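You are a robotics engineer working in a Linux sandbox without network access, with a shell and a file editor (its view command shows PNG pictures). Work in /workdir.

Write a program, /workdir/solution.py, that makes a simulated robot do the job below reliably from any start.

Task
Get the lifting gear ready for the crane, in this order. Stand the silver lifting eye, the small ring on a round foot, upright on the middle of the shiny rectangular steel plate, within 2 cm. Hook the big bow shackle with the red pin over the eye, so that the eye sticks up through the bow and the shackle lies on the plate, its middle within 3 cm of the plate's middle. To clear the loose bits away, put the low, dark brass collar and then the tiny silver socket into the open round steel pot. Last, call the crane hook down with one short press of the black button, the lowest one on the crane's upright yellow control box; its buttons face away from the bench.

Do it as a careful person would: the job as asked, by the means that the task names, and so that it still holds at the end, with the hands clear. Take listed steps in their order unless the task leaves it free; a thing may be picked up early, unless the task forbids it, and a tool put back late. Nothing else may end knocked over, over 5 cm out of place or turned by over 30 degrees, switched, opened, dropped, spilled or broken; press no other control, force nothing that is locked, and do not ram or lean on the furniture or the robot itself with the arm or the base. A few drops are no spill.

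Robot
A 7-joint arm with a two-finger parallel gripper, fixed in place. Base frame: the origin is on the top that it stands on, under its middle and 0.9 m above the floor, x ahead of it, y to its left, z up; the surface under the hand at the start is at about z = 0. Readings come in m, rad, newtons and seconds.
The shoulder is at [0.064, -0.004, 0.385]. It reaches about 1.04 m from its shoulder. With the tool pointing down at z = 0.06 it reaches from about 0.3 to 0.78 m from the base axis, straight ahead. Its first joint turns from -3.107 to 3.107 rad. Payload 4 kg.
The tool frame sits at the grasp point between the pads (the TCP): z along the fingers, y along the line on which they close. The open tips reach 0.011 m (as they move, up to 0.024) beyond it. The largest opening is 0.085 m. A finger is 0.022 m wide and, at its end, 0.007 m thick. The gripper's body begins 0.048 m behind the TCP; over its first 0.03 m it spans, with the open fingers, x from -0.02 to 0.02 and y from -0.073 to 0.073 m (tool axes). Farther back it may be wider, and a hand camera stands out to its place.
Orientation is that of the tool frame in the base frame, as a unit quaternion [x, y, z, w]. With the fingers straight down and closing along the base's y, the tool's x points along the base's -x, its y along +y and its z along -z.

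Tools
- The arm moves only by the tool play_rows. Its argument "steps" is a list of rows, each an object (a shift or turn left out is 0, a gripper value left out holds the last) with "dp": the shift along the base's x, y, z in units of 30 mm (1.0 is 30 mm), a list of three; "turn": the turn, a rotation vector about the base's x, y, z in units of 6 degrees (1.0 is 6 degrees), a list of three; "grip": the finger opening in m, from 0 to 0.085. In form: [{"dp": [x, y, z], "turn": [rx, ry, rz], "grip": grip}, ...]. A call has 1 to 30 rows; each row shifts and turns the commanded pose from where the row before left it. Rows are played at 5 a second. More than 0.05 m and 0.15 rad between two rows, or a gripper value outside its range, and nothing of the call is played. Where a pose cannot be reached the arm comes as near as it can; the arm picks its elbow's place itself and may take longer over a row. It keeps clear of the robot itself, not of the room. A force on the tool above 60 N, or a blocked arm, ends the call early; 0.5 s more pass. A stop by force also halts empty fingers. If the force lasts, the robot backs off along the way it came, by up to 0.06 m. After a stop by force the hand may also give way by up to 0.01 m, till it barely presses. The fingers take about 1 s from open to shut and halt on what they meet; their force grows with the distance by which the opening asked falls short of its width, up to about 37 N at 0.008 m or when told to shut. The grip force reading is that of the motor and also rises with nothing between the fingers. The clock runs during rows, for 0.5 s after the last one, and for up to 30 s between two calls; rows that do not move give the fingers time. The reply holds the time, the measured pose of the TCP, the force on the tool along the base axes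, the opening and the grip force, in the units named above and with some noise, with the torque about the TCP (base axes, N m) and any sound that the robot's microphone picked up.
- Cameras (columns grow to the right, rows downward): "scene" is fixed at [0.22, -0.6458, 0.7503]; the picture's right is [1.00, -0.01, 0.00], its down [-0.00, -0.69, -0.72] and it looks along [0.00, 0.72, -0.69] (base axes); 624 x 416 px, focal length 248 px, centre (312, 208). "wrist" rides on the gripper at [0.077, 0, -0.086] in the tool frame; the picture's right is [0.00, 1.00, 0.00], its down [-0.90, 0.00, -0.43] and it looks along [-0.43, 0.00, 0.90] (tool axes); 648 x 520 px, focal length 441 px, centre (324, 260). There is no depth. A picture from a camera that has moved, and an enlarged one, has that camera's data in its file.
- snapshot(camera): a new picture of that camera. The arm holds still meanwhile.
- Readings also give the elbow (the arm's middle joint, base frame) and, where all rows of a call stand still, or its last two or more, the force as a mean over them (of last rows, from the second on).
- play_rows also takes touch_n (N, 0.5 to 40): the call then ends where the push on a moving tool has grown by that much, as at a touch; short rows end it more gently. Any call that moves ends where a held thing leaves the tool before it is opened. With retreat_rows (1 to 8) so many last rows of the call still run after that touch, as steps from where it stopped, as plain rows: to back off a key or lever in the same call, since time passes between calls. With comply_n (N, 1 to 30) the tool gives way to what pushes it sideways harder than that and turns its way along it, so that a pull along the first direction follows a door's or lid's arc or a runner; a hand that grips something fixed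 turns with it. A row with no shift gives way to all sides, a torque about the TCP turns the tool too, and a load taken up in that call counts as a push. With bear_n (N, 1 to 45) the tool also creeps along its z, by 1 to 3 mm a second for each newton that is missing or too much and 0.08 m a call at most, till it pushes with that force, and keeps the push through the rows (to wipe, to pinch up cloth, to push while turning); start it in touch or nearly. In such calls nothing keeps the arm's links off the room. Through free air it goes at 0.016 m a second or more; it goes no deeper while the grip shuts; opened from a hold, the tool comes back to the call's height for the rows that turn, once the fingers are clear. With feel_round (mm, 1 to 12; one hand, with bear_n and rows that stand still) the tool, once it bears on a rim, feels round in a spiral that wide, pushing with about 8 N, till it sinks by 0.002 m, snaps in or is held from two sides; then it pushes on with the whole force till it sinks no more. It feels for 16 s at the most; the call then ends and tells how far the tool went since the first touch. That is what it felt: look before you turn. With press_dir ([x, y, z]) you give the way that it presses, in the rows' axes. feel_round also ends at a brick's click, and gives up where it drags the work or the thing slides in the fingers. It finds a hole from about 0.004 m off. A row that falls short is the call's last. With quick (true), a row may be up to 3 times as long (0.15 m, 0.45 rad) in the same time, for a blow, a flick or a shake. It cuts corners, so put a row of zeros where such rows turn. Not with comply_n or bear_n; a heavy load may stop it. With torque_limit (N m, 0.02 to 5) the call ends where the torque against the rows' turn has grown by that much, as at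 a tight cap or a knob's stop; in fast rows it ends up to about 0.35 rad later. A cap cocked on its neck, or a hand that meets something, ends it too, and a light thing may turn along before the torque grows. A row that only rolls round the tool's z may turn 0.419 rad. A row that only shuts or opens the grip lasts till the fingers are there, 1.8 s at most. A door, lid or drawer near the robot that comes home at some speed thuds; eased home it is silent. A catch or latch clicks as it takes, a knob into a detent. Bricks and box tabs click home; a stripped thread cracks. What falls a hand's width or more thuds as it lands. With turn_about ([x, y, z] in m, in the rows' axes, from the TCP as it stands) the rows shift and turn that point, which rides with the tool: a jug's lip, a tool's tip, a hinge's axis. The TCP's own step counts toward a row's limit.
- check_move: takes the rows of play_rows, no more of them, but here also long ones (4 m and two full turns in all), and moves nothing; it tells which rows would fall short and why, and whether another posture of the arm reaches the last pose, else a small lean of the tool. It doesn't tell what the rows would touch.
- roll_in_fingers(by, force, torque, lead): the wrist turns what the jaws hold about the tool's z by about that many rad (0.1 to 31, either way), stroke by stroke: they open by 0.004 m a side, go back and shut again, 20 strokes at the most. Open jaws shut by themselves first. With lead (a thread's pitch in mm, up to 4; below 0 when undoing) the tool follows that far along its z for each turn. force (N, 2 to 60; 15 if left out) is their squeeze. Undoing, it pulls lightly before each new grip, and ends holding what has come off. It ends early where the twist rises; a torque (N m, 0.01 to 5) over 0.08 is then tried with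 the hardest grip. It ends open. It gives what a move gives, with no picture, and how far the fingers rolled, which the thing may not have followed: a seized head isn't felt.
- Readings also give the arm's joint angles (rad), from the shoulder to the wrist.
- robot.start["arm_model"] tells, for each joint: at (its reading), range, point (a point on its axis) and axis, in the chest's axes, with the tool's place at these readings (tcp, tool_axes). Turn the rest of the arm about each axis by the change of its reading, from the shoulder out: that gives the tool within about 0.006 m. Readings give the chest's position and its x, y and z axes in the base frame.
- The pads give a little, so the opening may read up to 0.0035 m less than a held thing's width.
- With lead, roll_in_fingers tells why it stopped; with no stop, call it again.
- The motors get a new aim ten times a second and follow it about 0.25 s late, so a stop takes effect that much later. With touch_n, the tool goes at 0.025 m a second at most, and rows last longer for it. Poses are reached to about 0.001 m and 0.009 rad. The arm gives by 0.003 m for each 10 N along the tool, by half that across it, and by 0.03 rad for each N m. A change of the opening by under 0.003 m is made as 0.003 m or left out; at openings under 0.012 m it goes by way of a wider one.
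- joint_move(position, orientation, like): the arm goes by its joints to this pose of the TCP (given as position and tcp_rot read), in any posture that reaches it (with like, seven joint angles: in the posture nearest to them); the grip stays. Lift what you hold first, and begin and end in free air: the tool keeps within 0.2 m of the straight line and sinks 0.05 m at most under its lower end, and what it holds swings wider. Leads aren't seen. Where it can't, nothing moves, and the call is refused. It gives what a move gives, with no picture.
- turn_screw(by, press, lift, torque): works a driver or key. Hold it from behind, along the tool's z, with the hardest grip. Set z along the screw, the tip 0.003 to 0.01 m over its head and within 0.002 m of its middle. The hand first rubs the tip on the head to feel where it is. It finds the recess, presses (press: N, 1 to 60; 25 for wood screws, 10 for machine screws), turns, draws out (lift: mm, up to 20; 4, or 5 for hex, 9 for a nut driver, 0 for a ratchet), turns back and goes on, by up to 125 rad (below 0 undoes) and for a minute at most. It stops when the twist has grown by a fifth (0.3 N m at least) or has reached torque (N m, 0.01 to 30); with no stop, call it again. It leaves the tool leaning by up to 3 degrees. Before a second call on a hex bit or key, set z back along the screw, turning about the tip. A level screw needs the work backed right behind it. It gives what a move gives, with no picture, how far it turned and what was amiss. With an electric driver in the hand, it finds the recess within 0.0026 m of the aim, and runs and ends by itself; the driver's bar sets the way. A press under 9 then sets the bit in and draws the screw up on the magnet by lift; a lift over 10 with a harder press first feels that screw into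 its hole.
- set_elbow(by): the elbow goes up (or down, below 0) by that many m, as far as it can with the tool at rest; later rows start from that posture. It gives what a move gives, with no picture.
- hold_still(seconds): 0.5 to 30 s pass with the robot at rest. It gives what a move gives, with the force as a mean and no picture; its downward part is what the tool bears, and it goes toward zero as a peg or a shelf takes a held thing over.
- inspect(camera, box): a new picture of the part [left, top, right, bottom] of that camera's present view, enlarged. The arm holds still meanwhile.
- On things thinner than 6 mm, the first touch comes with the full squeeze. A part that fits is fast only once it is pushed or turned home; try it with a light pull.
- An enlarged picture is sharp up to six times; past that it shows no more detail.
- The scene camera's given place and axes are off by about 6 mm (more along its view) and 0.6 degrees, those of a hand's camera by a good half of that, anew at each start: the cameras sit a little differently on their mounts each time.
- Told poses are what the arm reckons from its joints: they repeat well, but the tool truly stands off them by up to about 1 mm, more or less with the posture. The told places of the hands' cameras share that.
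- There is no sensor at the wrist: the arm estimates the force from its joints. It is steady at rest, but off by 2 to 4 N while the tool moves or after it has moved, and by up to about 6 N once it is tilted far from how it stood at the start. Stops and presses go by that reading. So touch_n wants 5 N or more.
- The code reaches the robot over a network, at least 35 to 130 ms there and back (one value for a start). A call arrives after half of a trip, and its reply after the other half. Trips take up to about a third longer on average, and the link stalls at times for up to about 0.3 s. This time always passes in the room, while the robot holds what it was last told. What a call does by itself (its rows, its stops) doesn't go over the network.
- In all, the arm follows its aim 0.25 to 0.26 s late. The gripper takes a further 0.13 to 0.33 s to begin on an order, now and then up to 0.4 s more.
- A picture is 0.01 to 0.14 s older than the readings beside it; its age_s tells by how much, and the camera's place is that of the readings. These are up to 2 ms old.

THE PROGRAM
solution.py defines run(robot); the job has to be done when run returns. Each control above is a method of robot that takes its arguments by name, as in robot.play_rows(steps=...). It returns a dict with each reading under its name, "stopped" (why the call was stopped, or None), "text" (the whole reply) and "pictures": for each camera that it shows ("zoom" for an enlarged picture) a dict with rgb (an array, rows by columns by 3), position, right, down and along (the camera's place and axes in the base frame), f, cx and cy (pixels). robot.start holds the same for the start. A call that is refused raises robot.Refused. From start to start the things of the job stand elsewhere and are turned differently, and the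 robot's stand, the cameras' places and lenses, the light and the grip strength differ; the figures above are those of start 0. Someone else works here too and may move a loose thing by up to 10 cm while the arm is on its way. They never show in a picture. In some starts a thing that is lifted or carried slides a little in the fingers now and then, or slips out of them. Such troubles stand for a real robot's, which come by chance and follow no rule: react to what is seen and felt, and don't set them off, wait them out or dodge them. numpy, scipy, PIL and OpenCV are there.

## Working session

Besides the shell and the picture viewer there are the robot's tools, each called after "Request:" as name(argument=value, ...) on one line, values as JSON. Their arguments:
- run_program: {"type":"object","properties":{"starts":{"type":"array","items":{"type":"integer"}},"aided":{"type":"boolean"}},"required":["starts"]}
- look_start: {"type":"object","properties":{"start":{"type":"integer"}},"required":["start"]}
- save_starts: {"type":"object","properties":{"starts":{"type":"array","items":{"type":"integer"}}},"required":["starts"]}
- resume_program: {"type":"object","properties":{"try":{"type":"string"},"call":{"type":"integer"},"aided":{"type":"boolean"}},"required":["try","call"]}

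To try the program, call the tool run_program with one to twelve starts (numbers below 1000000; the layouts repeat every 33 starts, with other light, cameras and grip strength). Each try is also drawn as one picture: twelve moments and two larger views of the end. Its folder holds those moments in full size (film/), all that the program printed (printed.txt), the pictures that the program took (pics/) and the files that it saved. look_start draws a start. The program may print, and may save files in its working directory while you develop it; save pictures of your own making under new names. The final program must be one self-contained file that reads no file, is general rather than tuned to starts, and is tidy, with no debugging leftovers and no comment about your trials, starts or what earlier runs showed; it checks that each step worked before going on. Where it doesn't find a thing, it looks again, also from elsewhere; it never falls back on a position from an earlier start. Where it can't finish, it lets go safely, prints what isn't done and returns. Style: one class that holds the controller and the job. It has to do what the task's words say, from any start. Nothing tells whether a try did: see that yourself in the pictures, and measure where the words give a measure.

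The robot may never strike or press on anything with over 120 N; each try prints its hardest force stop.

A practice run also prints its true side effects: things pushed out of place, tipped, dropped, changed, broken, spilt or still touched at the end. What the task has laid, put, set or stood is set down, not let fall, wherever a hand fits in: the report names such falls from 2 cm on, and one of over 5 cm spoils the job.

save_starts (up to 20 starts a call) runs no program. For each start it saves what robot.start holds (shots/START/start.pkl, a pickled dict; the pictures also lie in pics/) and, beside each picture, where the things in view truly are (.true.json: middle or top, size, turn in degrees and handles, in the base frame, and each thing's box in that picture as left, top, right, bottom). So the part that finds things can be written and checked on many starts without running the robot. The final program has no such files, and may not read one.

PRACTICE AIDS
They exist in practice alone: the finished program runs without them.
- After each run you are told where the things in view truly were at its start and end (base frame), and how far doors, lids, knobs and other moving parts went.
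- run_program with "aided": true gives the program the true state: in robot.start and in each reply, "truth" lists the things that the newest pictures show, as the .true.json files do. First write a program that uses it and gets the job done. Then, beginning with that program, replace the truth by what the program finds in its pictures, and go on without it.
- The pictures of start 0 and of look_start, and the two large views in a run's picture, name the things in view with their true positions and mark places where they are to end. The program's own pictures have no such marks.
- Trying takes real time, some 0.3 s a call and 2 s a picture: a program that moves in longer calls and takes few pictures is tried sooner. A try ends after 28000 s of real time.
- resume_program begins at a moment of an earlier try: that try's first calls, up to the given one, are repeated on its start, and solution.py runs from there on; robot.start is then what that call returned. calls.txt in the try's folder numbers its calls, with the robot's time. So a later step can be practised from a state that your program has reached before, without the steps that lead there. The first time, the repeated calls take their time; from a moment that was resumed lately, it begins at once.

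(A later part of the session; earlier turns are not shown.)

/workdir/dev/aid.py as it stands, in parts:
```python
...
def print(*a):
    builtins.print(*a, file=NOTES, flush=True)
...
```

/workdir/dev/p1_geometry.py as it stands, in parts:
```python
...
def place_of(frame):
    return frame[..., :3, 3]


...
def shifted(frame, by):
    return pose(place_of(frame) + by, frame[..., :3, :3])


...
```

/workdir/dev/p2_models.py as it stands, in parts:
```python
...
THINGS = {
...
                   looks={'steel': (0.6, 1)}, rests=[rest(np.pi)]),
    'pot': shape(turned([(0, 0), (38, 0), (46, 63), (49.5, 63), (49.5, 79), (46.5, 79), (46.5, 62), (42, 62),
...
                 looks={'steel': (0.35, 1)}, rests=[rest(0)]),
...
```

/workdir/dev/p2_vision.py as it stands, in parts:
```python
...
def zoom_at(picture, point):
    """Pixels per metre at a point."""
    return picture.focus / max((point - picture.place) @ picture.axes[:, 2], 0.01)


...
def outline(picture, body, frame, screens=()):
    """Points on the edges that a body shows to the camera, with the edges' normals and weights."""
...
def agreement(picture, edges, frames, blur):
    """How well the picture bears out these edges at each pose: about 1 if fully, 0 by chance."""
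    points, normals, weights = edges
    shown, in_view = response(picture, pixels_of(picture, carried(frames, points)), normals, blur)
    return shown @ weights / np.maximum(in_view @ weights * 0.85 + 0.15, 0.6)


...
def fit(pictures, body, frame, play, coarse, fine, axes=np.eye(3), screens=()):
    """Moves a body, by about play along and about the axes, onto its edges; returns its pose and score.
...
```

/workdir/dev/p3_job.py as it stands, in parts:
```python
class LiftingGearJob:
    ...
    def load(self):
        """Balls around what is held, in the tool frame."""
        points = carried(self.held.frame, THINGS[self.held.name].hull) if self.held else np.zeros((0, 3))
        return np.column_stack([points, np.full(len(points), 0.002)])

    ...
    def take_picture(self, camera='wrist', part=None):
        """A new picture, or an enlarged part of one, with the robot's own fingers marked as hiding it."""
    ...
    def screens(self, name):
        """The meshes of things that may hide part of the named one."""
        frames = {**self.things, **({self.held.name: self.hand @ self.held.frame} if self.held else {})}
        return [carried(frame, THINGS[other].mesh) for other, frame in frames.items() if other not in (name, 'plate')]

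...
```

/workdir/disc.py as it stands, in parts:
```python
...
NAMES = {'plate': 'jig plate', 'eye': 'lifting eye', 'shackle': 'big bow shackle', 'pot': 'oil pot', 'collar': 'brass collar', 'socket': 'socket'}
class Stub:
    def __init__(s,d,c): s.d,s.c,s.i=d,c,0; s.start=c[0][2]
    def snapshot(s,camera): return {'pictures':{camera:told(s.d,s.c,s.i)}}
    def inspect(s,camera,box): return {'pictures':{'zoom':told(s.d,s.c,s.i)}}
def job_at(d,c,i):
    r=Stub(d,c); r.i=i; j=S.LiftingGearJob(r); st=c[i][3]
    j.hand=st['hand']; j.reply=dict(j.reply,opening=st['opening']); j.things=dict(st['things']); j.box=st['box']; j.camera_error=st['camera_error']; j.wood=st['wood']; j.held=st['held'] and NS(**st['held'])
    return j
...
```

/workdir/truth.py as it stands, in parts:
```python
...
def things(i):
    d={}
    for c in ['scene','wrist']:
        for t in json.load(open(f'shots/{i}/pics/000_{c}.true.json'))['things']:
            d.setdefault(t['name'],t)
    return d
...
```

View /workdir/view/m.png

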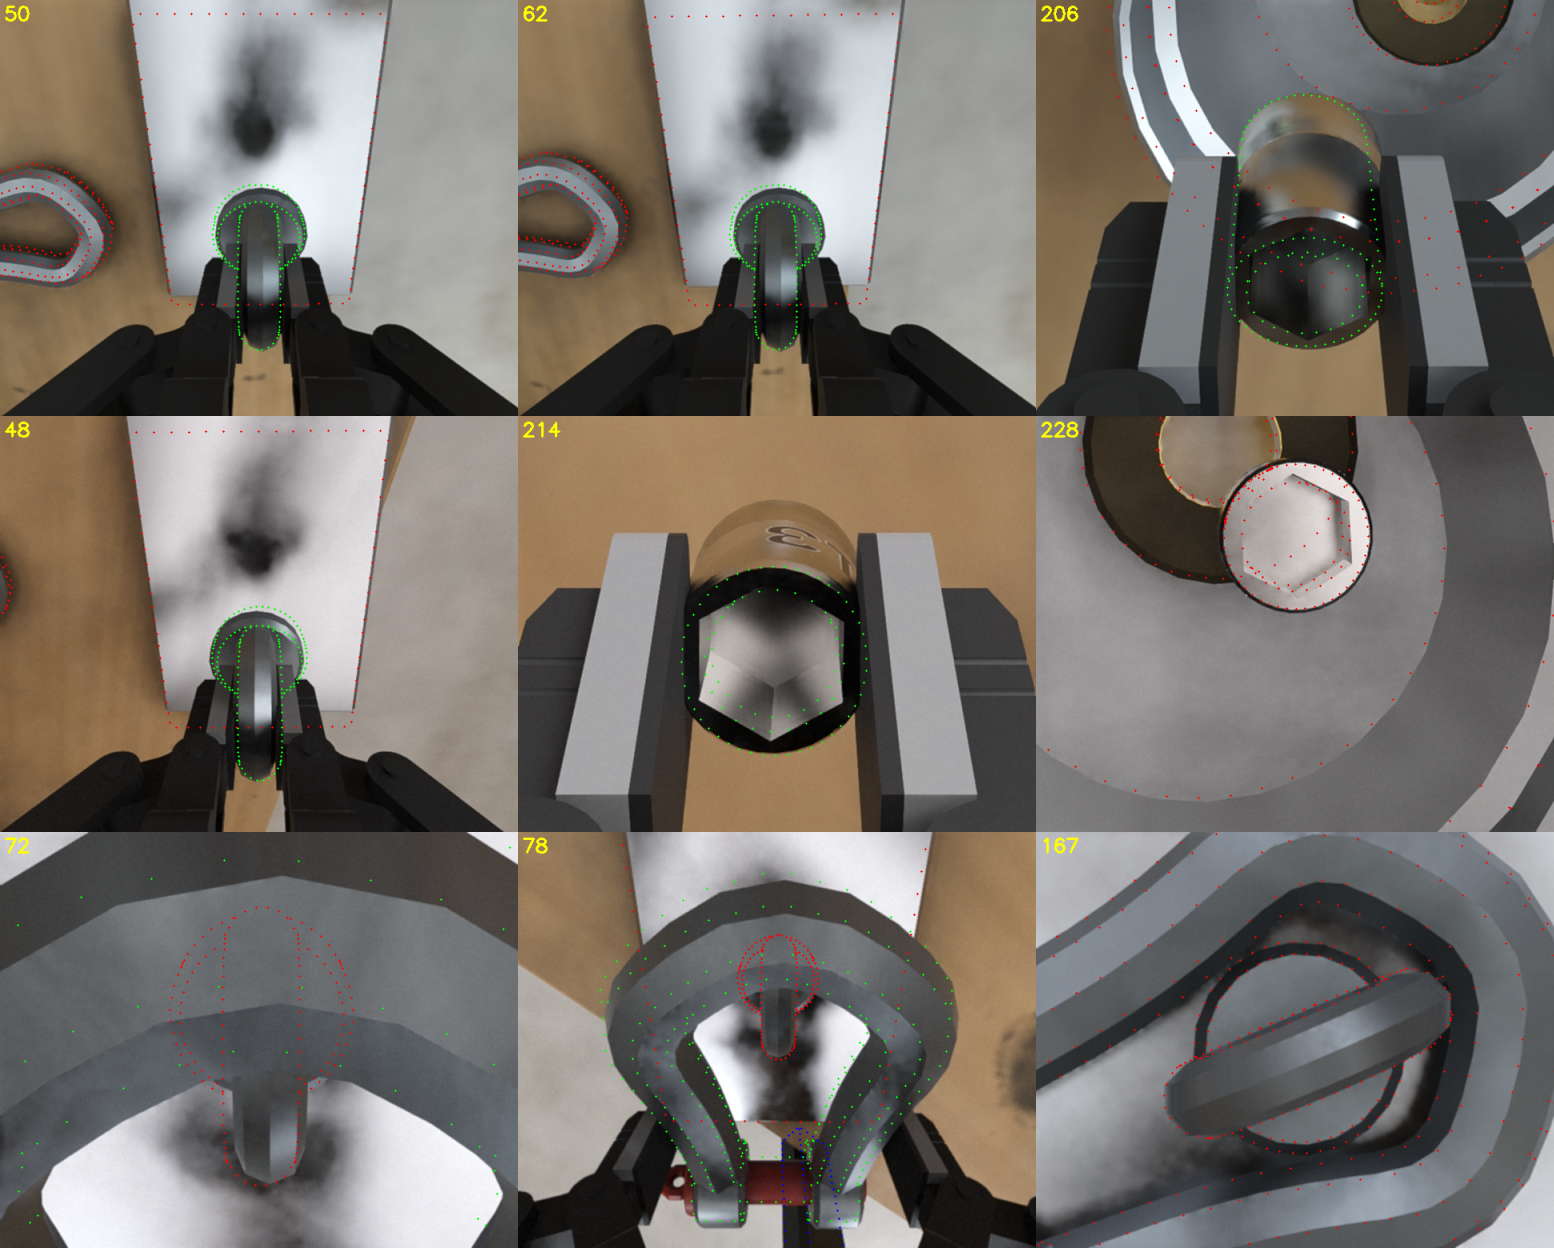

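```bash
cd /workdir; cat > t8.py <<'EOF'
from disc import *
d,c=load('016_start2'); i=50
j=job_at(d,c,i); p=j.take_picture(); b=S.THINGS['plate']; g=j.things['plate']; scr=j.screens('plate')
z=S.zoom_at(p,S.place_of(g))
for dx in (-12,-8,-4,-2,0,2,4,8):
    f=S.shifted(g,[dx/1000,0,0]); e=S.outline(p,b,f,scr); print(dx,[round(float(S.agreement(p,e,f,bl*z)),2) for bl in (.0036,.002,.0012)],end=' ')
print(S.place_of(g),[ (np.round(S.place_of(f),4),round(s,2)) for f,s in [S.fit([p],b,g,(.008,.008,0,0,0,.15),.0036,.0012,screens=scr) for _ in range(3)]])
for run in sorted(glob.glob('runs/016*')):
    d,c=load(run); out=[]; last=None
    for i,(name,k,r,st) in enumerate(c):
        if name=='snapshot' and st['held']:
            n=st['held']['name']; t=[t for t in r['truth'] if t['name']==NAMES[n]]
            if t:
                s=n[:3]+str(np.round((np.array(t[0]['centre'])-S.place_of(st['hand']))@st['hand'][:3,:3]*1000).astype(int).tolist()).replace(' ','')+'%d/%d'%(t[0]['tilt'],np.degrees(np.arccos(-st['hand'][2,2])))
                if n!=last: out.append('| '+s)
                elif out[-1].strip('| ')!=s: out[-1:]=out[-1:]*('|' in out[-1])+[s]
                last=n
    print(run[9:],*out)
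EOF
python t8.py
```

```text
-12 [0.65, 0.67, 0.63] -8 [0.6, 0.63, 0.62] -4 [0.58, 0.59, 0.55] -2 [0.81, 0.82, 0.78] 0 [0.82, 0.83, 0.79] 2 [0.81, 0.83, 0.78] 4 [0.8, 0.82, 0.75] 8 [0.8, 0.78, 0.74] [ 0.41969465 -0.29062191  0.        ] [(array([ 0.4317, -0.2925,  0.    ]), np.float64(0.8)), (array([ 0.4317, -0.2925,  0.    ]), np.float64(0.8)), (array([ 0.4085, -0.2924,  0.    ]), np.float64(0.68))]
start1 | eye[0,0,22]1/0 eye[0,-1,22]9/9 | sha[21,-1,3]3/0 sha[21,0,2]2/0 | col[1,-1,24]0/0 col[0,1,24]17/15 | soc[-1,1,27]2/0 soc[0,0,28]15/15
start10 | eye[2,0,22]0/1 eye[2,0,21]0/2 | sha[21,1,1]7/0 sha[21,0,1]7/0 | col[3,0,24]0/0 col[2,0,25]30/34 | soc[1,0,27]0/0 soc[1,0,27]30/30
start2 | eye[1,0,22]0/0 eye[0,0,22]12/12 | sha[22,0,1]13/0 sha[22,-1,1]14/0 | col[0,0,24]0/0 col[1,-1,23]10/10 | soc[0,0,26]1/0 soc[0,1,27]12/13
start3 | eye[-1,0,21]1/0 eye[-1,0,22]17/16 | sha[22,0,2]0/0 sha[22,1,3]0/0 | col[-2,0,24]0/0 col[-2,0,24]27/27 | soc[-2,0,28]0/0 soc[-2,0,27]20/20
start5 | eye[0,0,20]0/0 eye[-1,1,20]0/0 | sha[22,0,0]17/0 sha[20,-1,-2]29/0
start7 | eye[0,0,21]0/0 | sha[21,0,3]3/0 sha[21,0,3]3/0 | eye[0,0,21]0/0 eye[0,0,21]17/17 | sha[22,0,2]3/0 sha[22,0,2]3/0 | col[1,0,25]0/0 col[0,0,23]15/13 | soc[-3,1,28]1/18 soc[-3,0,28]11/11
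```

```bash
cd /workdir && wc -l dev/*.py && cat build.sh && cat dev/p1_geometry.py dev/p2_models.py
```

```text
  110 dev/aid.py
  227 dev/p1_geometry.py
  167 dev/p2_models.py
  249 dev/p2_vision.py
  403 dev/p3_job.py
  363 dev/p4_steps.py
    4 dev/p5_entry.py
   32 dev/probe.py
   91 dev/wrap.py
 1646 total
#!/bin/bash
# build.sh [final]
cd /workdir/dev
if [ "$1" = final ]; then tail=p5_entry.py; else tail=wrap.py; fi
cat p1_geometry.py p2_models.py p2_vision.py p3_job.py p4_steps.py > ../core.py
cat ../core.py $tail > ../solution.py
cd .. && python -c "import ast;ast.parse(open('solution.py').read())" && wc -l solution.py
"""Gets the lifting gear ready for the crane.

Things are found by fitting their outlines to camera pictures. Every hand pose and every
way between two poses is chosen for reach and for clearance from what has been seen.
Poses are 4 x 4 matrices in the base frame; lengths are in metres, angles in radians.
"""
from types import SimpleNamespace

import cv2
import numpy as np
from scipy.spatial.transform import Rotation

UP = np.array([0.0, 0.0, 1.0])
RANDOM = np.random.default_rng(0)
ROUNDS = 24

# The arm and the hand.
SHOULDER = np.array([0.06, 0.0, 0.385])
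WRIST_TO_TCP = 0.3095
WRIST_SPAN = (0.247, 0.715)
JOINT_MARGINS = np.array([0.1, 0.1, 0.1, 0.0, 0.15, 0.08, 0.15])
ARM_RADIUS = 0.06
CAMERA_PLACE = np.array([0.077, 0.0, -0.086])
CAMERA_AXES = np.array([[0.0, 1.0, 0.0], [-0.9025, 0.0, -0.4307], [-0.4307, 0.0, 0.9025]]).T
OPEN = 0.085
CARRY_HEIGHT = 0.04
POLAR_WEIGHTS = np.array([0.5, 1, 1, 0.12, 0.25, 0.25])
TUCKED = ([0.2, 0.12, -1, -0.2, -0.3], [0.4, 0.3, 1, 0.2, 0.3])
POLAR_SCATTER = np.array([0.35, 0.18, 0.12, 0.6, 0.45, 0.45])
ROW_SHIFT, ROW_TURN, ROWS_PER_CALL = 0.03, np.radians(6), 30


# ---------------------------------------------------------------- poses

def level(angle):
    """Level unit vectors that point at the given angles."""
    angle = np.asarray(angle, float)
    return np.stack([np.cos(angle), np.sin(angle), np.zeros_like(angle)], -1)


def bearing(vector):
    return np.arctan2(vector[..., 1], vector[..., 0])


def wrapped(angle, period=2 * np.pi):
    return (angle + period / 2) % period - period / 2


def length(vector):
    return np.sqrt(np.einsum('...i,...i', vector, vector))


def unit(vector):
    return vector / np.maximum(length(vector), 1e-9)[..., None]


def rotation(vector):
    vector = np.array(vector, float)
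    return Rotation.from_rotvec(vector.reshape(-1, 3)).as_matrix().reshape(vector.shape + (3,))


def pose(place, axes=np.eye(3)):
    place = np.asarray(place, float)
    result = np.zeros(np.broadcast_shapes(place.shape[:-1], axes.shape[:-2]) + (4, 4))
    result[..., :3, :3], result[..., :3, 3], result[..., 3, 3] = axes, place, 1
    return result


def upright(place, yaw):
    return pose(place, rotation(np.asarray(yaw, float)[..., None] * UP))


def place_of(frame):
    return frame[..., :3, 3]


def yaw_of(frame):
    return bearing(frame[..., :3, 0])


def carried(frame, points):
    """Points given in a frame, or in each of many frames, in the base frame."""
    points = np.asarray(points, float)
    if points.ndim == 1:
        return frame[..., :3, :3] @ points + place_of(frame)
    return points @ np.swapaxes(frame[..., :3, :3], -1, -2) + frame[..., None, :3, 3]


def shifted(frame, by):
    return pose(place_of(frame) + by, frame[..., :3, :3])


def about(point, turn):
    """The motion that turns by a rotation vector about a point."""
    return pose(point, rotation(turn)) @ pose(-np.asarray(point))


def angle_between(first, second):
    return Rotation.from_matrix(first[:3, :3] @ second[:3, :3].T).magnitude()


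def gap(first, second):
    """Level distance between two frames."""
    return length(place_of(first)[:2] - place_of(second)[:2])


def hand_axes(side, pitch, roll):
    """The camera stands out toward side; the fingers lean by pitch that way, by roll to its left."""
    ahead, left = level(side), level(side + np.pi / 2)
    lean = np.asarray(pitch)[..., None] * ahead + np.asarray(roll)[..., None] * left
    return rotation(np.cross(lean, UP)) @ np.stack([ahead, -left, np.zeros_like(ahead) - UP], -1)


def to_polar(hands):
    """Azimuth, radius, height, twist, outward lean and sideways lean of hand poses."""
    out, fingers = place_of(hands) - SHOULDER * [1, 1, 0], hands[..., :3, 2]
    azimuth = bearing(out)
    lean = unit(fingers * [1, 1, 0]) * np.arccos(np.clip(-fingers[..., 2:], -1, 1))
    side = yaw_of(rotation(-np.cross(lean, UP)) @ hands[..., :3, :3])
    return np.stack([azimuth, length(out[..., :2]), out[..., 2], wrapped(side - azimuth),
                     (lean * level(azimuth)).sum(-1), (lean * level(azimuth + np.pi / 2)).sum(-1)], -1)


def from_polar(polar):
    azimuth, radius, height, twist, outward, sideways = np.moveaxis(polar, -1, 0)
    place = SHOULDER * [1, 1, 0] + level(azimuth) * radius[..., None] + UP * height[..., None]
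    cos, sin = np.cos(twist), np.sin(twist)
    return pose(place, hand_axes(azimuth + twist, outward * cos + sideways * sin,
                                 sideways * cos - outward * sin))


def between(starts, ends, count):
    """Hand poses at even steps from each start (left out) to its end, both given in polar form."""
    share = np.linspace(0, 1, count + 1)[1:, None]
    return from_polar(starts[..., None, :] + share * (ends - starts)[..., None, :])


def straight(start, *goals, step=0.02):
    """The start, and poses at short steps along straight lines from it to each goal in turn."""
    hands = [start]
    for goal in goals:
        start = hands[-1]
        shift = place_of(goal) - place_of(start)
        turn = Rotation.from_matrix(goal[:3, :3] @ start[:3, :3].T).as_rotvec()
        share = np.linspace(0, 1, int(max(length(shift) / step, length(turn) / 0.08)) + 2)[1:, None]
        hands.extend(pose(place_of(start) + share * shift, rotation(share * turn) @ start[:3, :3]))
    return np.array(hands)


def search(cost, low, high, count=250, rounds=7):
    """Minimises a cost over a box of parameters by sampling ever closer around the best ones."""
    low, high = np.array(low, float), np.array(high, float)
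    pool = np.vstack([(low + high) / 2, RANDOM.uniform(low, high, (3 * count, len(low)))])
    values = cost(pool)
    for step in range(rounds):
        best = np.argsort(values)[:max(3, int(count * 0.12 * 0.7 ** step))]
        spread = (high - low) * 0.12 * 0.6 ** step
        fresh = pool[RANDOM.choice(best, count)] + RANDOM.normal(size=(count, len(low))) * spread
        fresh = np.clip(fresh, low, high)
        pool, values = np.vstack([pool[best], fresh]), np.hstack([values[best], cost(fresh)])
    return pool[np.argmin(values)]


# ---------------------------------------------------------------- the robot's body

def tip_depth(opening):
    """How far the finger tips reach beyond the TCP."""
    return np.interp(opening, [0, 0.034, 0.06, 0.076, OPEN], [0.024, 0.023, 0.019, 0.0145, 0.011])


def hand_balls(opening):
    """Balls (x, y, z, radius) that fill the hand, in the tool frame."""
    pad, tip = opening * 500, tip_depth(opening) * 1000
    joint = np.array([9, pad + 25, tip - 50, 6])
    knuckle = np.array([7, 60, -63 - 22 * opening / OPEN, 8])
    finger = [(7, pad + 4, tip - 4, 4), (6, pad + 7, tip - 13, 6), (6, pad + 7, tip - 28, 6),
              (10, pad + 10, tip - 43, 8)]
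    finger += [joint + share * (knuckle - joint) for share in (0, 0.2, 0.45, 1)]
    fingers = [np.array(finger) * [x, y, 1, 1] for x in (-1, 1) for y in (-1, 1)]
    body = [(0, -15, -68, 21), (0, 15, -68, 21), (0, 0, -110, 40), (0, 0, -160, 48), (0, 0, -210, 47),
            (0, 0, -260, 47), (0, 0, -310, 55), (83, 0, -99, 22), (52, 0, -118, 14), (-40, 0, -100, 22),
            (52, -25, -165, 24), (52, 25, -165, 24)]
    return np.vstack(fingers + [body]) / 1000


def arm_at(model, angles):
    """For each set of joint angles: the joints' places, their axes and the hand's pose."""
    frame, places, axes = pose(np.zeros((len(angles), 3)) + model.chest), [], []
    for point, axis, change in zip(model.points, model.axes, (angles - model.angles).T):
        places.append(carried(frame, point))
        axes.append(frame[:, :3, :3] @ axis)
        frame = frame @ about(point, change[:, None] * axis)
    return np.stack(places, 1), np.stack(axes, 1), frame @ model.hand


def postures(model, angles, hands):
    """The joint angles and places that the arm passes through when it follows each row of poses."""
    all_angles, all_places = [], []
    places, axes, hand = arm_at(model, angles)
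    for goal in np.moveaxis(hands, 1, 0):
        effect = np.concatenate([np.cross(axes, place_of(hand)[:, None] - places), axes], -1)
        turn = np.cross(hand[:, :3, :3], goal[:, :3, :3], axis=1).sum(-1) / 2
        error = np.concatenate([place_of(goal) - place_of(hand), turn], -1)[..., None]
        change = effect @ np.linalg.solve(np.swapaxes(effect, 1, 2) @ effect + 2e-5 * np.eye(6), error)
        angles = angles + np.clip(change[..., 0], -0.7, 0.7)
        places, axes, hand = arm_at(model, angles)
        all_angles.append(angles)
        all_places.append(places)
    return np.stack(all_angles, 1), np.stack(all_places, 1)


def block(frame, xs, ys, zs, rounding=0.0):
    """An upright obstacle with rounded corners, as a function that gives the distance from it."""
    middle = carried(frame, [np.mean(xs), np.mean(ys), np.mean(zs)])
    half = np.array([np.ptp(xs), np.ptp(ys), np.ptp(zs)]) / 2 - [rounding, rounding, 0]

    def distance(points):
        local = abs((points - middle) @ frame[:3, :3]) - half
        return joined(joined(local[..., 0], local[..., 1]) - rounding, local[..., 2])

    return distance


def joined(first, second):
    """Signed distance from a body, given those from it in two directions at right angles."""
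    outside = np.sqrt(np.maximum(first, 0) ** 2 + np.maximum(second, 0) ** 2)
    return outside + np.minimum(np.maximum(first, second), 0)


# ---------------------------------------------------------------- shapes

def skin(rings):
    """Triangles, in metres, that join successive closed rings of points given in millimetres."""
    rings = np.array(rings, float) / 1000
    lower, upper = rings[:-1], rings[1:]
    lower_next, upper_next = np.roll(lower, -1, 1), np.roll(upper, -1, 1)
    triangles = np.concatenate([np.stack([lower, lower_next, upper_next], -2),
                                np.stack([lower, upper_next, upper], -2)]).reshape(-1, 3, 3)
    return triangles[length(face_normals(triangles)) > 0.5]


def face_normals(mesh):
    normals = np.cross(mesh[:, 1] - mesh[:, 0], mesh[:, 2] - mesh[:, 0])
    return unit(normals * 1e6)


def turned(profile, frame=np.eye(4), sides=24):
    """A body of revolution about a frame's z, from its profile of (radius, height)."""
    circle = level(np.arange(sides) * 2 * np.pi / sides)
    return carried(frame, skin([radius * circle + height * UP for radius, height in profile]))


def bar(path, radius, sides):
    """A many-sided bar bent along a level path of (x, y)."""
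    path = np.column_stack([path, np.zeros(len(path))])
    left = np.cross(UP, unit(np.gradient(path, axis=0)))
    angles = np.arange(sides)[:, None] * 2 * np.pi / sides
    return skin([middle + radius * (np.cos(angles) * side + np.sin(angles) * UP) for middle, side in zip(path, left)])


def slab(xs, ys, zs):
    corners = np.array([(xs[0], ys[0], 0), (xs[1], ys[0], 0), (xs[1], ys[1], 0), (xs[0], ys[1], 0)])
    middle = np.zeros((4, 3)) + corners.mean(0)
    return skin([middle + zs[0] * UP, corners + zs[0] * UP, corners + zs[1] * UP, middle + zs[1] * UP])


def on_edge(place, angle=np.pi / 2):
    """A frame tipped about its x, so that its z points toward -y."""
    return pose(place, rotation([angle, 0, 0]))


def shackle_mesh():
    half = [(-52, 24), (-30, 25), (-10, 28), (6, 32.3), (20, 36), (32, 32.8), (41, 24), (49, 12)]
    bow = bar([(x, -y) for x, y in half] + [(52.3, 0)] + half[::-1], 11, 8)
    across = on_edge([-0.062, 0, 0])
    ears = [turned([(0, y - 9.3), (16.3, y - 9.3), (16.3, y + 9.3), (0, y + 9.3)], across, 16) for y in (-23, 23)]
    pin = turned([(9, -15), (9, 15)], across, 16)
    return carried(pose([0, 0, 0.0125], rotation([0, 0.06, 0])), np.concatenate([bow, pin] + ears))


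def eye_mesh():
    ring = bar(19.5 * level(np.linspace(0, 2.2 * np.pi, 23) + 1.4 * np.pi)[:, :2], 6.8, 10)
    foot = turned([(0, 0), (19.8, 0), (19.8, 11), (17.5, 13.5), (0, 13.5)])
    return np.concatenate([foot, carried(on_edge([0, 0, 0.037]), ring)])


def box_mesh():
    corners = [(28.5, 59), (-28.5, 59), (-28.5, 20), (28.5, 20)]
    profile = [(0, 81), (5, 82.3), (8.7, 86), (10, 91), (10, 362), (8.7, 367), (5, 370.7), (0, 372)]
    rings = [[np.array([*corner, height]) + radius * level((quarter + share) * np.pi / 2)
              for quarter, corner in enumerate(corners) for share in np.linspace(0, 1, 5)]
             for radius, height in profile]
    core, post = slab((-28.5, 28.5), (20, 59), (81, 372)), slab((-16, 16), (69, 90.5), (-40, 300))
    keys = [turned([(12.5, -10), (12.5, 5), (0, 5)], on_edge([0, 0, height]), 16) for height in (0.16, 0.23)]
    stop = turned([(8.5, -10), (8.5, 24), (17, 24), (20.3, 30), (20.3, 34), (17, 40), (0, 40)],
                  on_edge([0, 0, 0.31]), 16)
    return np.concatenate([skin(rings), core, post, stop] + keys)


def shape(*meshes, step, **traits):
    """A body with its edges cut into pieces; step is the size of the details that it is known by."""
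    mesh = np.concatenate(meshes)
    starts, ends = mesh.reshape(-1, 3), np.roll(mesh, -1, 1).reshape(-1, 3)
    _, first, twins = np.unique(np.round((starts + ends) * 1e5 + 0.123), axis=0,
                                return_index=True, return_inverse=True)
    second = np.zeros_like(first)
    second[twins.ravel()] = np.arange(len(starts))
    faces = face_normals(mesh)[np.stack([first, second], 1) // 3]
    folds = (faces[:, 0] * faces[:, 1]).sum(-1)
    spans = (ends - starts)[first]
    pieces = np.ceil(length(spans) / (0.8 * step)).astype(int) * (folds < 0.9999)
    edge = np.repeat(np.arange(len(first)), pieces)
    share = np.concatenate([(np.arange(count) + 0.5) / count for count in pieces if count])
    directions = np.array(np.meshgrid(*[[-1.0, 0.01, 1.0]] * 3)).reshape(3, -1)
    return SimpleNamespace(
        mesh=mesh, points=starts[first][edge] + share[:, None] * spans[edge], spans=spans[edge] / pieces[edge, None],
        faces=faces[edge], sharp=folds[edge] < 0.72, hull=starts[np.unique((starts @ directions).argmax(0))],
        middle=(starts.min(0) + starts.max(0)) / 2, size=np.ptp(starts, axis=0), step=step, **traits)


def rest(period, *grips, frame=np.eye(4)):
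    """A way for a thing to lie: the turn after which it looks the same, and how it is taken then."""
    return SimpleNamespace(period=period, grips=grips, frame=frame)


def rest_of(body, frame):
    return max(body.rests, key=lambda lying: lying.frame[2, :3] @ frame[2, :3])


def laid(body, frame, floor):
    """The pose in which a body that is let go at this pose comes to rest on a floor."""
    lying = rest_of(body, frame).frame
    base = frame @ np.linalg.inv(lying)
    return upright(place_of(base) * [1, 1, 0] + floor * UP, yaw_of(base)) @ lying


def grip(spot, side, width, depth, spare=0.026, twist=0.02, lean=1.0):
    """A spot of that width goes so far up the pads; the camera is toward side, give or take twist."""
    return SimpleNamespace(spot=np.array(spot) / 1000, side=np.radians(side), width=width / 1000, depth=depth / 1000,
                           opening=min(width / 1000 + spare, OPEN), twist=twist, lean=lean)


# For each thing, mark is the score that its edges need at a place where it was not expected,
# and looks gives the least and the greatest share that a stuff has in its picture.
THINGS = {
    'plate': shape(slab((-97.5, 97.5), (-67.5, 67.5), (0, 20)), step=0.012, rounding=0.0, mark=0.78,
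                   looks={'steel': (0.6, 1)}, rests=[rest(np.pi)]),
    'pot': shape(turned([(0, 0), (38, 0), (46, 63), (49.5, 63), (49.5, 79), (46.5, 79), (46.5, 62), (42, 62),
                         (35.5, 6.5), (0, 6.5)]), step=0.008, rounding=0.049, mark=0.62,
                 looks={'steel': (0.35, 1)}, rests=[rest(0)]),
    'shackle': shape(shackle_mesh(), step=0.008, rounding=0.02, mark=0.65,
                     looks={'steel': (0.5, 1), 'red': (0.025, 0.2)},
                     rests=[rest(2 * np.pi, grip((-20, 0, 16.5), 0, 76, 14.5, lean=0.15))]),
    'eye': shape(eye_mesh(), step=0.004, rounding=0.019, mark=0.56, looks={'steel': (0.5, 1)}, rests=[
        rest(np.pi, *[grip((0, 0, 50), side, 13, 21.5, lean=0.7) for side in (0, 180)]),
        rest(2 * np.pi, *[grip((0, -6, 13), side, 52, 10) for side in (90, -90)],
             frame=on_edge([0, 0.03, 0.0225], 1.815))]),
    'collar': shape(turned([(8, 0), (18, 0), (18, 20), (8, 20), (8, 0)]), step=0.004, rounding=0.017, mark=0.62,
                    looks={'steel': (0, 0.2), 'red': (0, 0.1)}, rests=[
        rest(0, grip((0, 0, 15), 0, 34, 4, twist=4)),
        rest(np.pi, *[grip((0, 0, 29), side, 20, 8) for side in (0, 180)], frame=on_edge([0, 0.01, 0.018]))]),
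    'socket': shape(turned([(0, 0), (8.7, 0), (9.3, 28), (7, 28), (7, 15), (0, 15)]), step=0.0025,
                    rounding=0.009, mark=0.56, looks={'steel': (0.15, 1), 'red': (0, 0.1)}, rests=[
        rest(0, grip((0, 0, 23), 0, 18, 5, twist=4)),
        rest(np.pi * 2, *[grip((0, 0, 9), side, 18, 6, lean=0.5) for side in (90, -90)],
             frame=on_edge([0, 0.014, 0.009]))]),
}
PLATE_TOP, POT_FLOOR = 0.02, 0.0065
EYE_IN_BOW = np.array([0.011, 0.0, 0.0])
SHACKLE_PIVOT = np.array([0.011, 0.0, 0.004])
DRAG_GRIPS = [grip(spot, side + flip, 21, 8, spare=0.02, lean=0.8) for flip in (0, 180)
              for spot, side in (((52, 0, 10), 90), ((20, 36, 11), 0), ((20, -36, 11), 0),
                                 ((-22, 26, 14), 8), ((-22, -26, 14), -8))]
PADS = shape(*[slab((-11, 11), ys, (-26.5, 10.7))
               for ys in ((-49.3, -44.2), (-44.1, -42.5), (42.5, 44.1), (44.2, 49.3))], step=0.0025)

# The robot's stand, in the base frame: extents along x, y and z, and the rounding of the corners.
STAND = [((-0.103, 0.133), (-0.133, 0.228), (0.05, 0.106)), ((-0.07, 0.13), (-0.12, 0.12), (0, 0.1), 0.09),
         ((0.005, 0.115), (-0.055, 0.055), (0, 0.44), 0.055), ((-0.1, -0.02), (0.11, 0.19), (0, 1.5), 0.04)]

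# The crane, in the frame of its control box: x along the bench's edge, y onto the bench.
CRANE = {
    'box': ((-0.04, 0.04), (0.008, 0.07), (0.079, 0.375), 0.01),
    'post': ((-0.018, 0.018), (0.06, 0.092), (-0.1, 0.305)),
    'button': ((-0.015, 0.015), (-0.007, 0.01), (0.145, 0.175)),
    'other button': ((-0.017, 0.017), (-0.008, 0.01), (0.213, 0.247)),
    'stop': ((-0.024, 0.024), (-0.043, 0.01), (0.286, 0.334)),
    'cable': ((-0.03, 0.03), (-0.5, 0.05), (0.34, 0.9)),
    'hook': ((-0.25, -0.01), (0.025, 0.105), (0.71, 1.5), 0.035),
}
LOWERED_HOOK = ((-0.25, -0.01), (0.025, 0.105), (0.63, 1.5), 0.035)
BOX = shape(box_mesh(), step=0.008)
BUTTON = np.array([0.0, -0.005, 0.16])
BENCH_EDGE = 0.085
```

```bash
cd /workdir && cat dev/p2_vision.py
```

```text
# ---------------------------------------------------------------- pictures

EDGE_CONTRAST = 0.025
PASS_MARK = 0.45
LEAK_LIMIT = 0.1
HUE_TINT_LIGHT = np.float32([[1, -1 / 2, 1 / 3], [0, 1, 1 / 3], [-1, -1 / 2, 1 / 3]])
CELL = 0.005
CLUTTER_PROBES, CLUTTER_TOPS = (0.003, 0.022, 0.045), np.array([0.02, 0.045, 0.07, 0.27])
GROUND = np.dstack([*np.meshgrid(*[np.arange(-220, 221) * CELL] * 2), np.zeros((441, 441))])


def picture_from(told, correction=np.eye(4)):
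    """A picture with its camera; the correction moves that from its told pose to its true one."""
    camera = correction @ pose(told['position'], np.column_stack([told['right'], told['down'], told['along']]))
    logs = np.log(told['rgb'].astype(np.float32) + 12)
    return SimpleNamespace(
        logs=logs, colours=cv2.GaussianBlur(logs, None, 0.7) @ HUE_TINT_LIGHT, place=place_of(camera),
        axes=camera[:3, :3], focus=told['f'], centre=np.array([told['cx'], told['cy']]) - 0.5,
        size=np.array(logs.shape[1::-1]), clear=np.ones(logs.shape[:2], np.uint8), fields={})


def wood_colour(picture):
    """The colour of the bench: the commonest warm one around the robot."""
    colours = sample(picture.colours, pixels_of(picture, GROUND[::3, ::3]))[length(GROUND[::3, ::3]) < 0.8]
    colours = colours[(abs(colours[:, 0] - 0.5) < 0.45) & (abs(colours[:, 1] - 0.045) < 0.06)]
    return np.median(colours[colours[:, 0] > np.percentile(colours[:, 0], 90) - 0.15], 0)


def stuffs(picture, wood):
    """Masks of what the picture shows, told apart by how their colours differ from the wood's."""
    hue, tint, light = np.moveaxis(picture.colours - wood, -1, 0)
    plain = (abs(tint) < 0.13) & (light > -0.9)
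    masks = {'wood': plain & (abs(hue) < 0.27), 'steel': plain & (abs(hue + 0.52) < 0.25), 'dark': light < -0.9,
             'red': tint < -0.22, 'yellow': (hue > 0.5) & (tint > 0.33)}
    return {stuff: np.float32(mask & (picture.clear > 0)) for stuff, mask in masks.items()}


def pixels_of(picture, points):
    seen = (points - picture.place) @ picture.axes
    return picture.centre + picture.focus * seen[..., :2] / np.maximum(seen[..., 2:], 0.01)


def zoom_at(picture, point):
    """Pixels per metre at a point."""
    return picture.focus / max((point - picture.place) @ picture.axes[:, 2], 0.01)


def sample(image, pixels):
    """An image's values at any array of pixels; 0 outside it."""
    flat = pixels.reshape(-1, 2).astype(np.float32)
    rows = np.vstack([flat, np.zeros((512 - len(flat) % 512, 2), np.float32)]).reshape(-1, 512, 2)
    values = cv2.remap(image, rows, None, cv2.INTER_LINEAR).reshape(-1, *image.shape[2:])
    return values[:len(flat)].reshape(pixels.shape[:-1] + image.shape[2:])


def cover(picture, frame, balls):
    """Marks what lies behind the hull of some balls, given in a frame, as hidden."""
    circle = level(np.arange(8) * np.pi / 4) @ picture.axes.T
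    rims = pixels_of(picture, carried(frame, balls[:, :3])[:, None] + balls[:, 3, None, None] * circle)
    cv2.fillConvexPoly(picture.clear, cv2.convexHull(rims.reshape(-1, 2).astype(np.int32)), 0)


def silhouette(picture, body, frame, border=0.0):
    mask = np.zeros_like(picture.clear)
    for triangle in np.int32(pixels_of(picture, carried(frame, body.mesh)) * 8):
        cv2.fillConvexPoly(mask, triangle, 1, shift=3)
    return cv2.distanceTransform(1 - mask, cv2.DIST_L2, 3) <= border * zoom_at(picture, place_of(frame))


def looks_right(picture, wood, body, frame):
    """Whether the picture has the body's colours where the body would be."""
    inside, masks = silhouette(picture, body, frame) & (picture.clear > 0), stuffs(picture, wood)
    return inside.any() and all(low <= masks[stuff][inside].mean() <= high for stuff, (low, high) in body.looks.items())


def shrunk(mask, border):
    return cv2.distanceTransform(np.uint8(mask), cv2.DIST_L2, 3) > border


def edge_field(picture, blur):
    """The edges at a blur (in pixels): cosine and sine of twice their angle, and what is in view."""
    octave = max(0, round(2 * np.log2(blur)))
    if octave not in picture.fields:
        size = np.maximum(picture.size / 2 ** (max(octave - 1, 0) / 2), 8).astype(int)
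        sigma = 2 ** (min(octave, 1) / 2)
        smooth = cv2.GaussianBlur(cv2.resize(picture.logs, size, interpolation=cv2.INTER_AREA), None, sigma)
        right, down = (cv2.Scharr(smooth, cv2.CV_32F, *way) * (sigma / 32) for way in ((1, 0), (0, 1)))
        xx, xy, yy = (right * right).sum(-1), (right * down).sum(-1), (down * down).sum(-1)
        clear = cv2.erode(cv2.resize(picture.clear, size, interpolation=cv2.INTER_NEAREST), np.ones((5, 5)))
        field = np.dstack([xx - yy, 2 * xy]) / (xx + yy + EDGE_CONTRAST ** 2)[..., None]
        field = np.dstack([cv2.GaussianBlur(field, None, 0.6 * sigma), np.ones_like(xx)]) * clear[..., None]
        picture.fields[octave] = field, size / picture.size
    return picture.fields[octave]


def hidden(mesh, camera, points):
    """Which of the points a mesh hides from a camera."""
    corners, rays = mesh - camera, points - camera
    planes = np.cross(corners, np.roll(corners, 1, 1))
    planes = np.float32(planes / ((planes[:, 0] * corners[:, 1]).sum(-1)[:, None, None] + 1e-20))
    shares = planes.reshape(-1, 3) @ np.float32(rays * (1 - 0.002 / length(rays)[:, None])).T
    first, second, third = shares[::3], shares[1::3], shares[2::3]
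    return ((first > 0) & (second > 0) & (third > 0) & (first + second + third > 1)).any(0)


def outline(picture, body, frame, screens=()):
    """Points on the edges that a body shows to the camera, with the edges' normals and weights."""
    camera = carried(np.linalg.inv(frame), picture.place)
    facing = np.einsum('efi,ei->ef', body.faces, body.points - camera) > 0
    rim = facing[:, 0] != facing[:, 1]
    chosen = np.flatnonzero(rim | body.sharp)
    chosen = chosen[~hidden(body.mesh, camera, body.points[chosen])]
    points = body.points[chosen]
    steps = np.diff(pixels_of(picture, carried(frame, np.stack([points, points + body.spans[chosen]]))), axis=0)[0]
    weights = length(steps) * np.where(rim[chosen], 1, 0.6)
    weights /= weights.sum() + 1e-9
    for mesh in screens:
        weights[hidden(mesh, picture.place, carried(frame, points))] = 0
    return points, bearing(steps) + np.pi / 2, weights


def response(picture, pixels, normals, blur):
    """How clearly the picture shows an edge with that normal at each pixel, and whether that is in view."""
    field, scale = edge_field(picture, blur)
    found = sample(field, (pixels + 0.5) * scale - 0.5)
    return found[..., 0] * np.cos(2 * normals) + found[..., 1] * np.sin(2 * normals), found[..., 2]


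def agreement(picture, edges, frames, blur):
    """How well the picture bears out these edges at each pose: about 1 if fully, 0 by chance."""
    points, normals, weights = edges
    shown, in_view = response(picture, pixels_of(picture, carried(frames, points)), normals, blur)
    return shown @ weights / np.maximum(in_view @ weights * 0.85 + 0.15, 0.6)


def leak(picture, bare, body, frame):
    """The share of a body's rim at which the picture shows neither an edge nor bare ground beside it."""
    points, normals, weights = outline(picture, body, frame)
    pixels, reach = pixels_of(picture, carried(frame, points)), body.step * zoom_at(picture, place_of(frame))
    shown, in_view = response(picture, pixels, normals, 0.2 * reach)
    beside = pixels + np.multiply.outer([-1, 1], level(normals)[:, :2]) * (reach + 1)
    outside = (sample(np.uint8(~silhouette(picture, body, frame)) & picture.clear, beside) > 0) & (in_view > 0.5)
    leaking = (outside & (sample(bare, beside) < 0.5)).any(0) & (shown < 0.3)
    return weights @ leaking / (weights @ outside.any(0) + 1e-9)


def fit(pictures, body, frame, play, coarse, fine, axes=np.eye(3), screens=()):
    """Moves a body, by about play along and about the axes, onto its edges; returns its pose and score.

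    Many poses are tried on edges blurred by coarse; the best few are drawn onto ever finer ones.
    """
    play, middle = np.array(play, float), carried(frame, body.middle)
    zooms = [zoom_at(picture, middle) for picture in pictures]

    def moved(changes):
        changes = changes * play
        return pose(middle + changes[..., :3] @ axes.T, rotation(changes[..., 3:] @ axes.T)) @ pose(-middle) @ frame

    def views_at(change):
        return [(picture, outline(picture, body, moved(change), screens), zoom)
                for picture, zoom in zip(pictures, zooms)]

    def score(views, changes, blur):
        return np.mean([agreement(picture, edges, moved(changes), blur * zoom) for picture, edges, zoom in views], 0)

    def draw(views, change, blur):
        frames, rows, misses = moved(change + np.vstack([np.zeros(6), 0.01 * np.eye(6)])), [], []
        for picture, (points, normals, weights), zoom in views:
            pixels, across = pixels_of(picture, carried(frames, points)), level(normals)[:, :2]
            reach, offsets = max(blur * zoom, 1), np.linspace(-3, 3, 13)
            shown = response(picture, pixels[0] + reach * offsets[:, None, None] * across, normals, reach)[0]
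            pull = np.maximum(shown.T, 0) ** 2 * np.exp(-offsets ** 2 / 8)
            trust = np.sqrt(400 * weights * pull.max(1))
            rows.append(trust[:, None] * ((pixels[1:] - pixels[0]) * across).sum(-1).T * 100 / reach)
            misses.append(trust * 1.5 * (pull @ offsets) / (pull.sum(1) + 1e-6))
        rows, misses = np.vstack(rows + [np.eye(6)]), np.hstack(misses + [-change])
        return np.clip(change + np.linalg.solve(rows.T @ rows, rows.T @ misses), -1.5, 1.5)

    spread = play * np.repeat([1, body.size.max() / 3], 3) / coarse
    pool = RANDOM.uniform(-1, 1, (int(min(np.prod(np.maximum(1.5 * spread, 1)), 4000)) + 20, 6))
    pool[0] = 0
    scores, results = score(views_at(pool[0]), pool, coarse), []
    while len(results) < 4 and scores.max() > -1:
        change = pool[scores.argmax()] * (play > 0)
        scores[length((pool - change) * spread) < 3] = -1
        for blur in np.geomspace(coarse, fine, 3):
            views = views_at(change)
            for _ in range(3):
                change = draw(views, change, blur)
        results.append((moved(change), score(views, change, fine)))
    return max(results, key=lambda result: result[1])


def scan(picture, bare, body, lying, places):
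    """The likeliest few poses of a resting body among many places, by its edges and the bare ground around it."""
    yaws = np.arange(0, lying.period + 1e-6, 2.5 * body.step / body.size.max())
    turns, scores = upright(np.zeros(3), yaws) @ lying.frame, np.zeros((len(places), len(yaws)))
    tiles = np.floor(places / (0.04 + 0.4 * body.step / body.size[2])) @ [1000, 1, 0]
    for members in (np.flatnonzero(tiles == tile) for tile in np.unique(tiles)):
        middle = places[members].mean(0)
        reach = body.step * zoom_at(picture, middle)
        for column, turn in enumerate(turns):
            frames = shifted(turn, places[members])
            points, normals, weights = outline(picture, body, shifted(turn, middle))
            ways = np.int32(normals % np.pi * 2)
            weights = weights / np.sqrt(np.bincount(ways, weights)[ways] + 1e-9)
            few = np.searchsorted(np.cumsum(weights), np.linspace(0, weights.sum(), 60, endpoint=False))
            edges = points[few], normals[few], np.full(60, 1 / 60)
            corners, outward = pixels_of(picture, carried(frames, body.hull)), level(np.arange(16) * np.pi / 8)[:, :2]
            rim = corners[:, (corners[0] @ outward.T).argmax(0)]
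            in_view = sample(picture.clear, rim).mean(-1) > 0.75
            around = sample(bare + 1 - picture.clear, rim + 1.5 * reach * outward).mean(-1)
            scores[members, column] = in_view * (agreement(picture, edges, frames, reach / 2) + 0.6 * (around - 1))
    frames = []
    while len(frames) < 4 and scores.max(initial=0) > 0.15:
        row, column = np.unravel_index(scores.argmax(), scores.shape)
        frames.append(shifted(turns[column], places[row]))
        scores[length(places - places[row]) < 0.6 * body.size[1]] = 0
    return frames


def box_in(picture):
    """The control box's frame, from its yellow and from the bench's edge behind it, or None."""
    masks, places = stuffs(picture, wood_colour(picture)), GROUND[::2, ::2].reshape(-1, 1, 3)
    aside = level(bearing(places - picture.place) + np.pi / 2)

    def yellow(offsets):
        across, height = np.array(offsets).T[..., None]
        return sample(masks['yellow'], pixels_of(picture, places + across * aside + height * UP)).mean(-1)

    heights = np.linspace(0.095, 0.375, 12)
    scores = (yellow([(across, height) for across in (-0.025, 0, 0.025) for height in heights])
              - yellow([(across, height) for across in (-0.06, 0.06) for height in heights[::2]])
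              - yellow([(0, 0.03), (0, 0.05), (0, 0.42), (0, 0.44)]))
    if scores.max() < 0.3:
        return None
    middle = places[scores.argmax(), 0]
    beyond = 1 - np.maximum(masks['wood'], cv2.dilate(masks['yellow'], np.ones((25, 25))))
    strip = np.array([(along, across, 0) for along in np.linspace(-1.1, 1.1, 80) for across in (0.008, 0.02, 0.04)])

    def cost(parameters):
        edge = upright(middle + level(parameters[:, 0] + np.pi / 2) * parameters[:, 1:], parameters[:, 0])
        inside, outside = (pixels_of(picture, carried(edge, strip * [1, side, 1])) for side in (1, -1))
        return -(sample(masks['wood'], inside) * sample(beyond, outside)).mean(-1)

    yaw = search(cost, [bearing(middle) - 0.3, -0.08], [bearing(middle) + 1.5, 0.14], count=600)[0]
    return upright(middle, yaw) @ pose([0, -0.04, 0])
```

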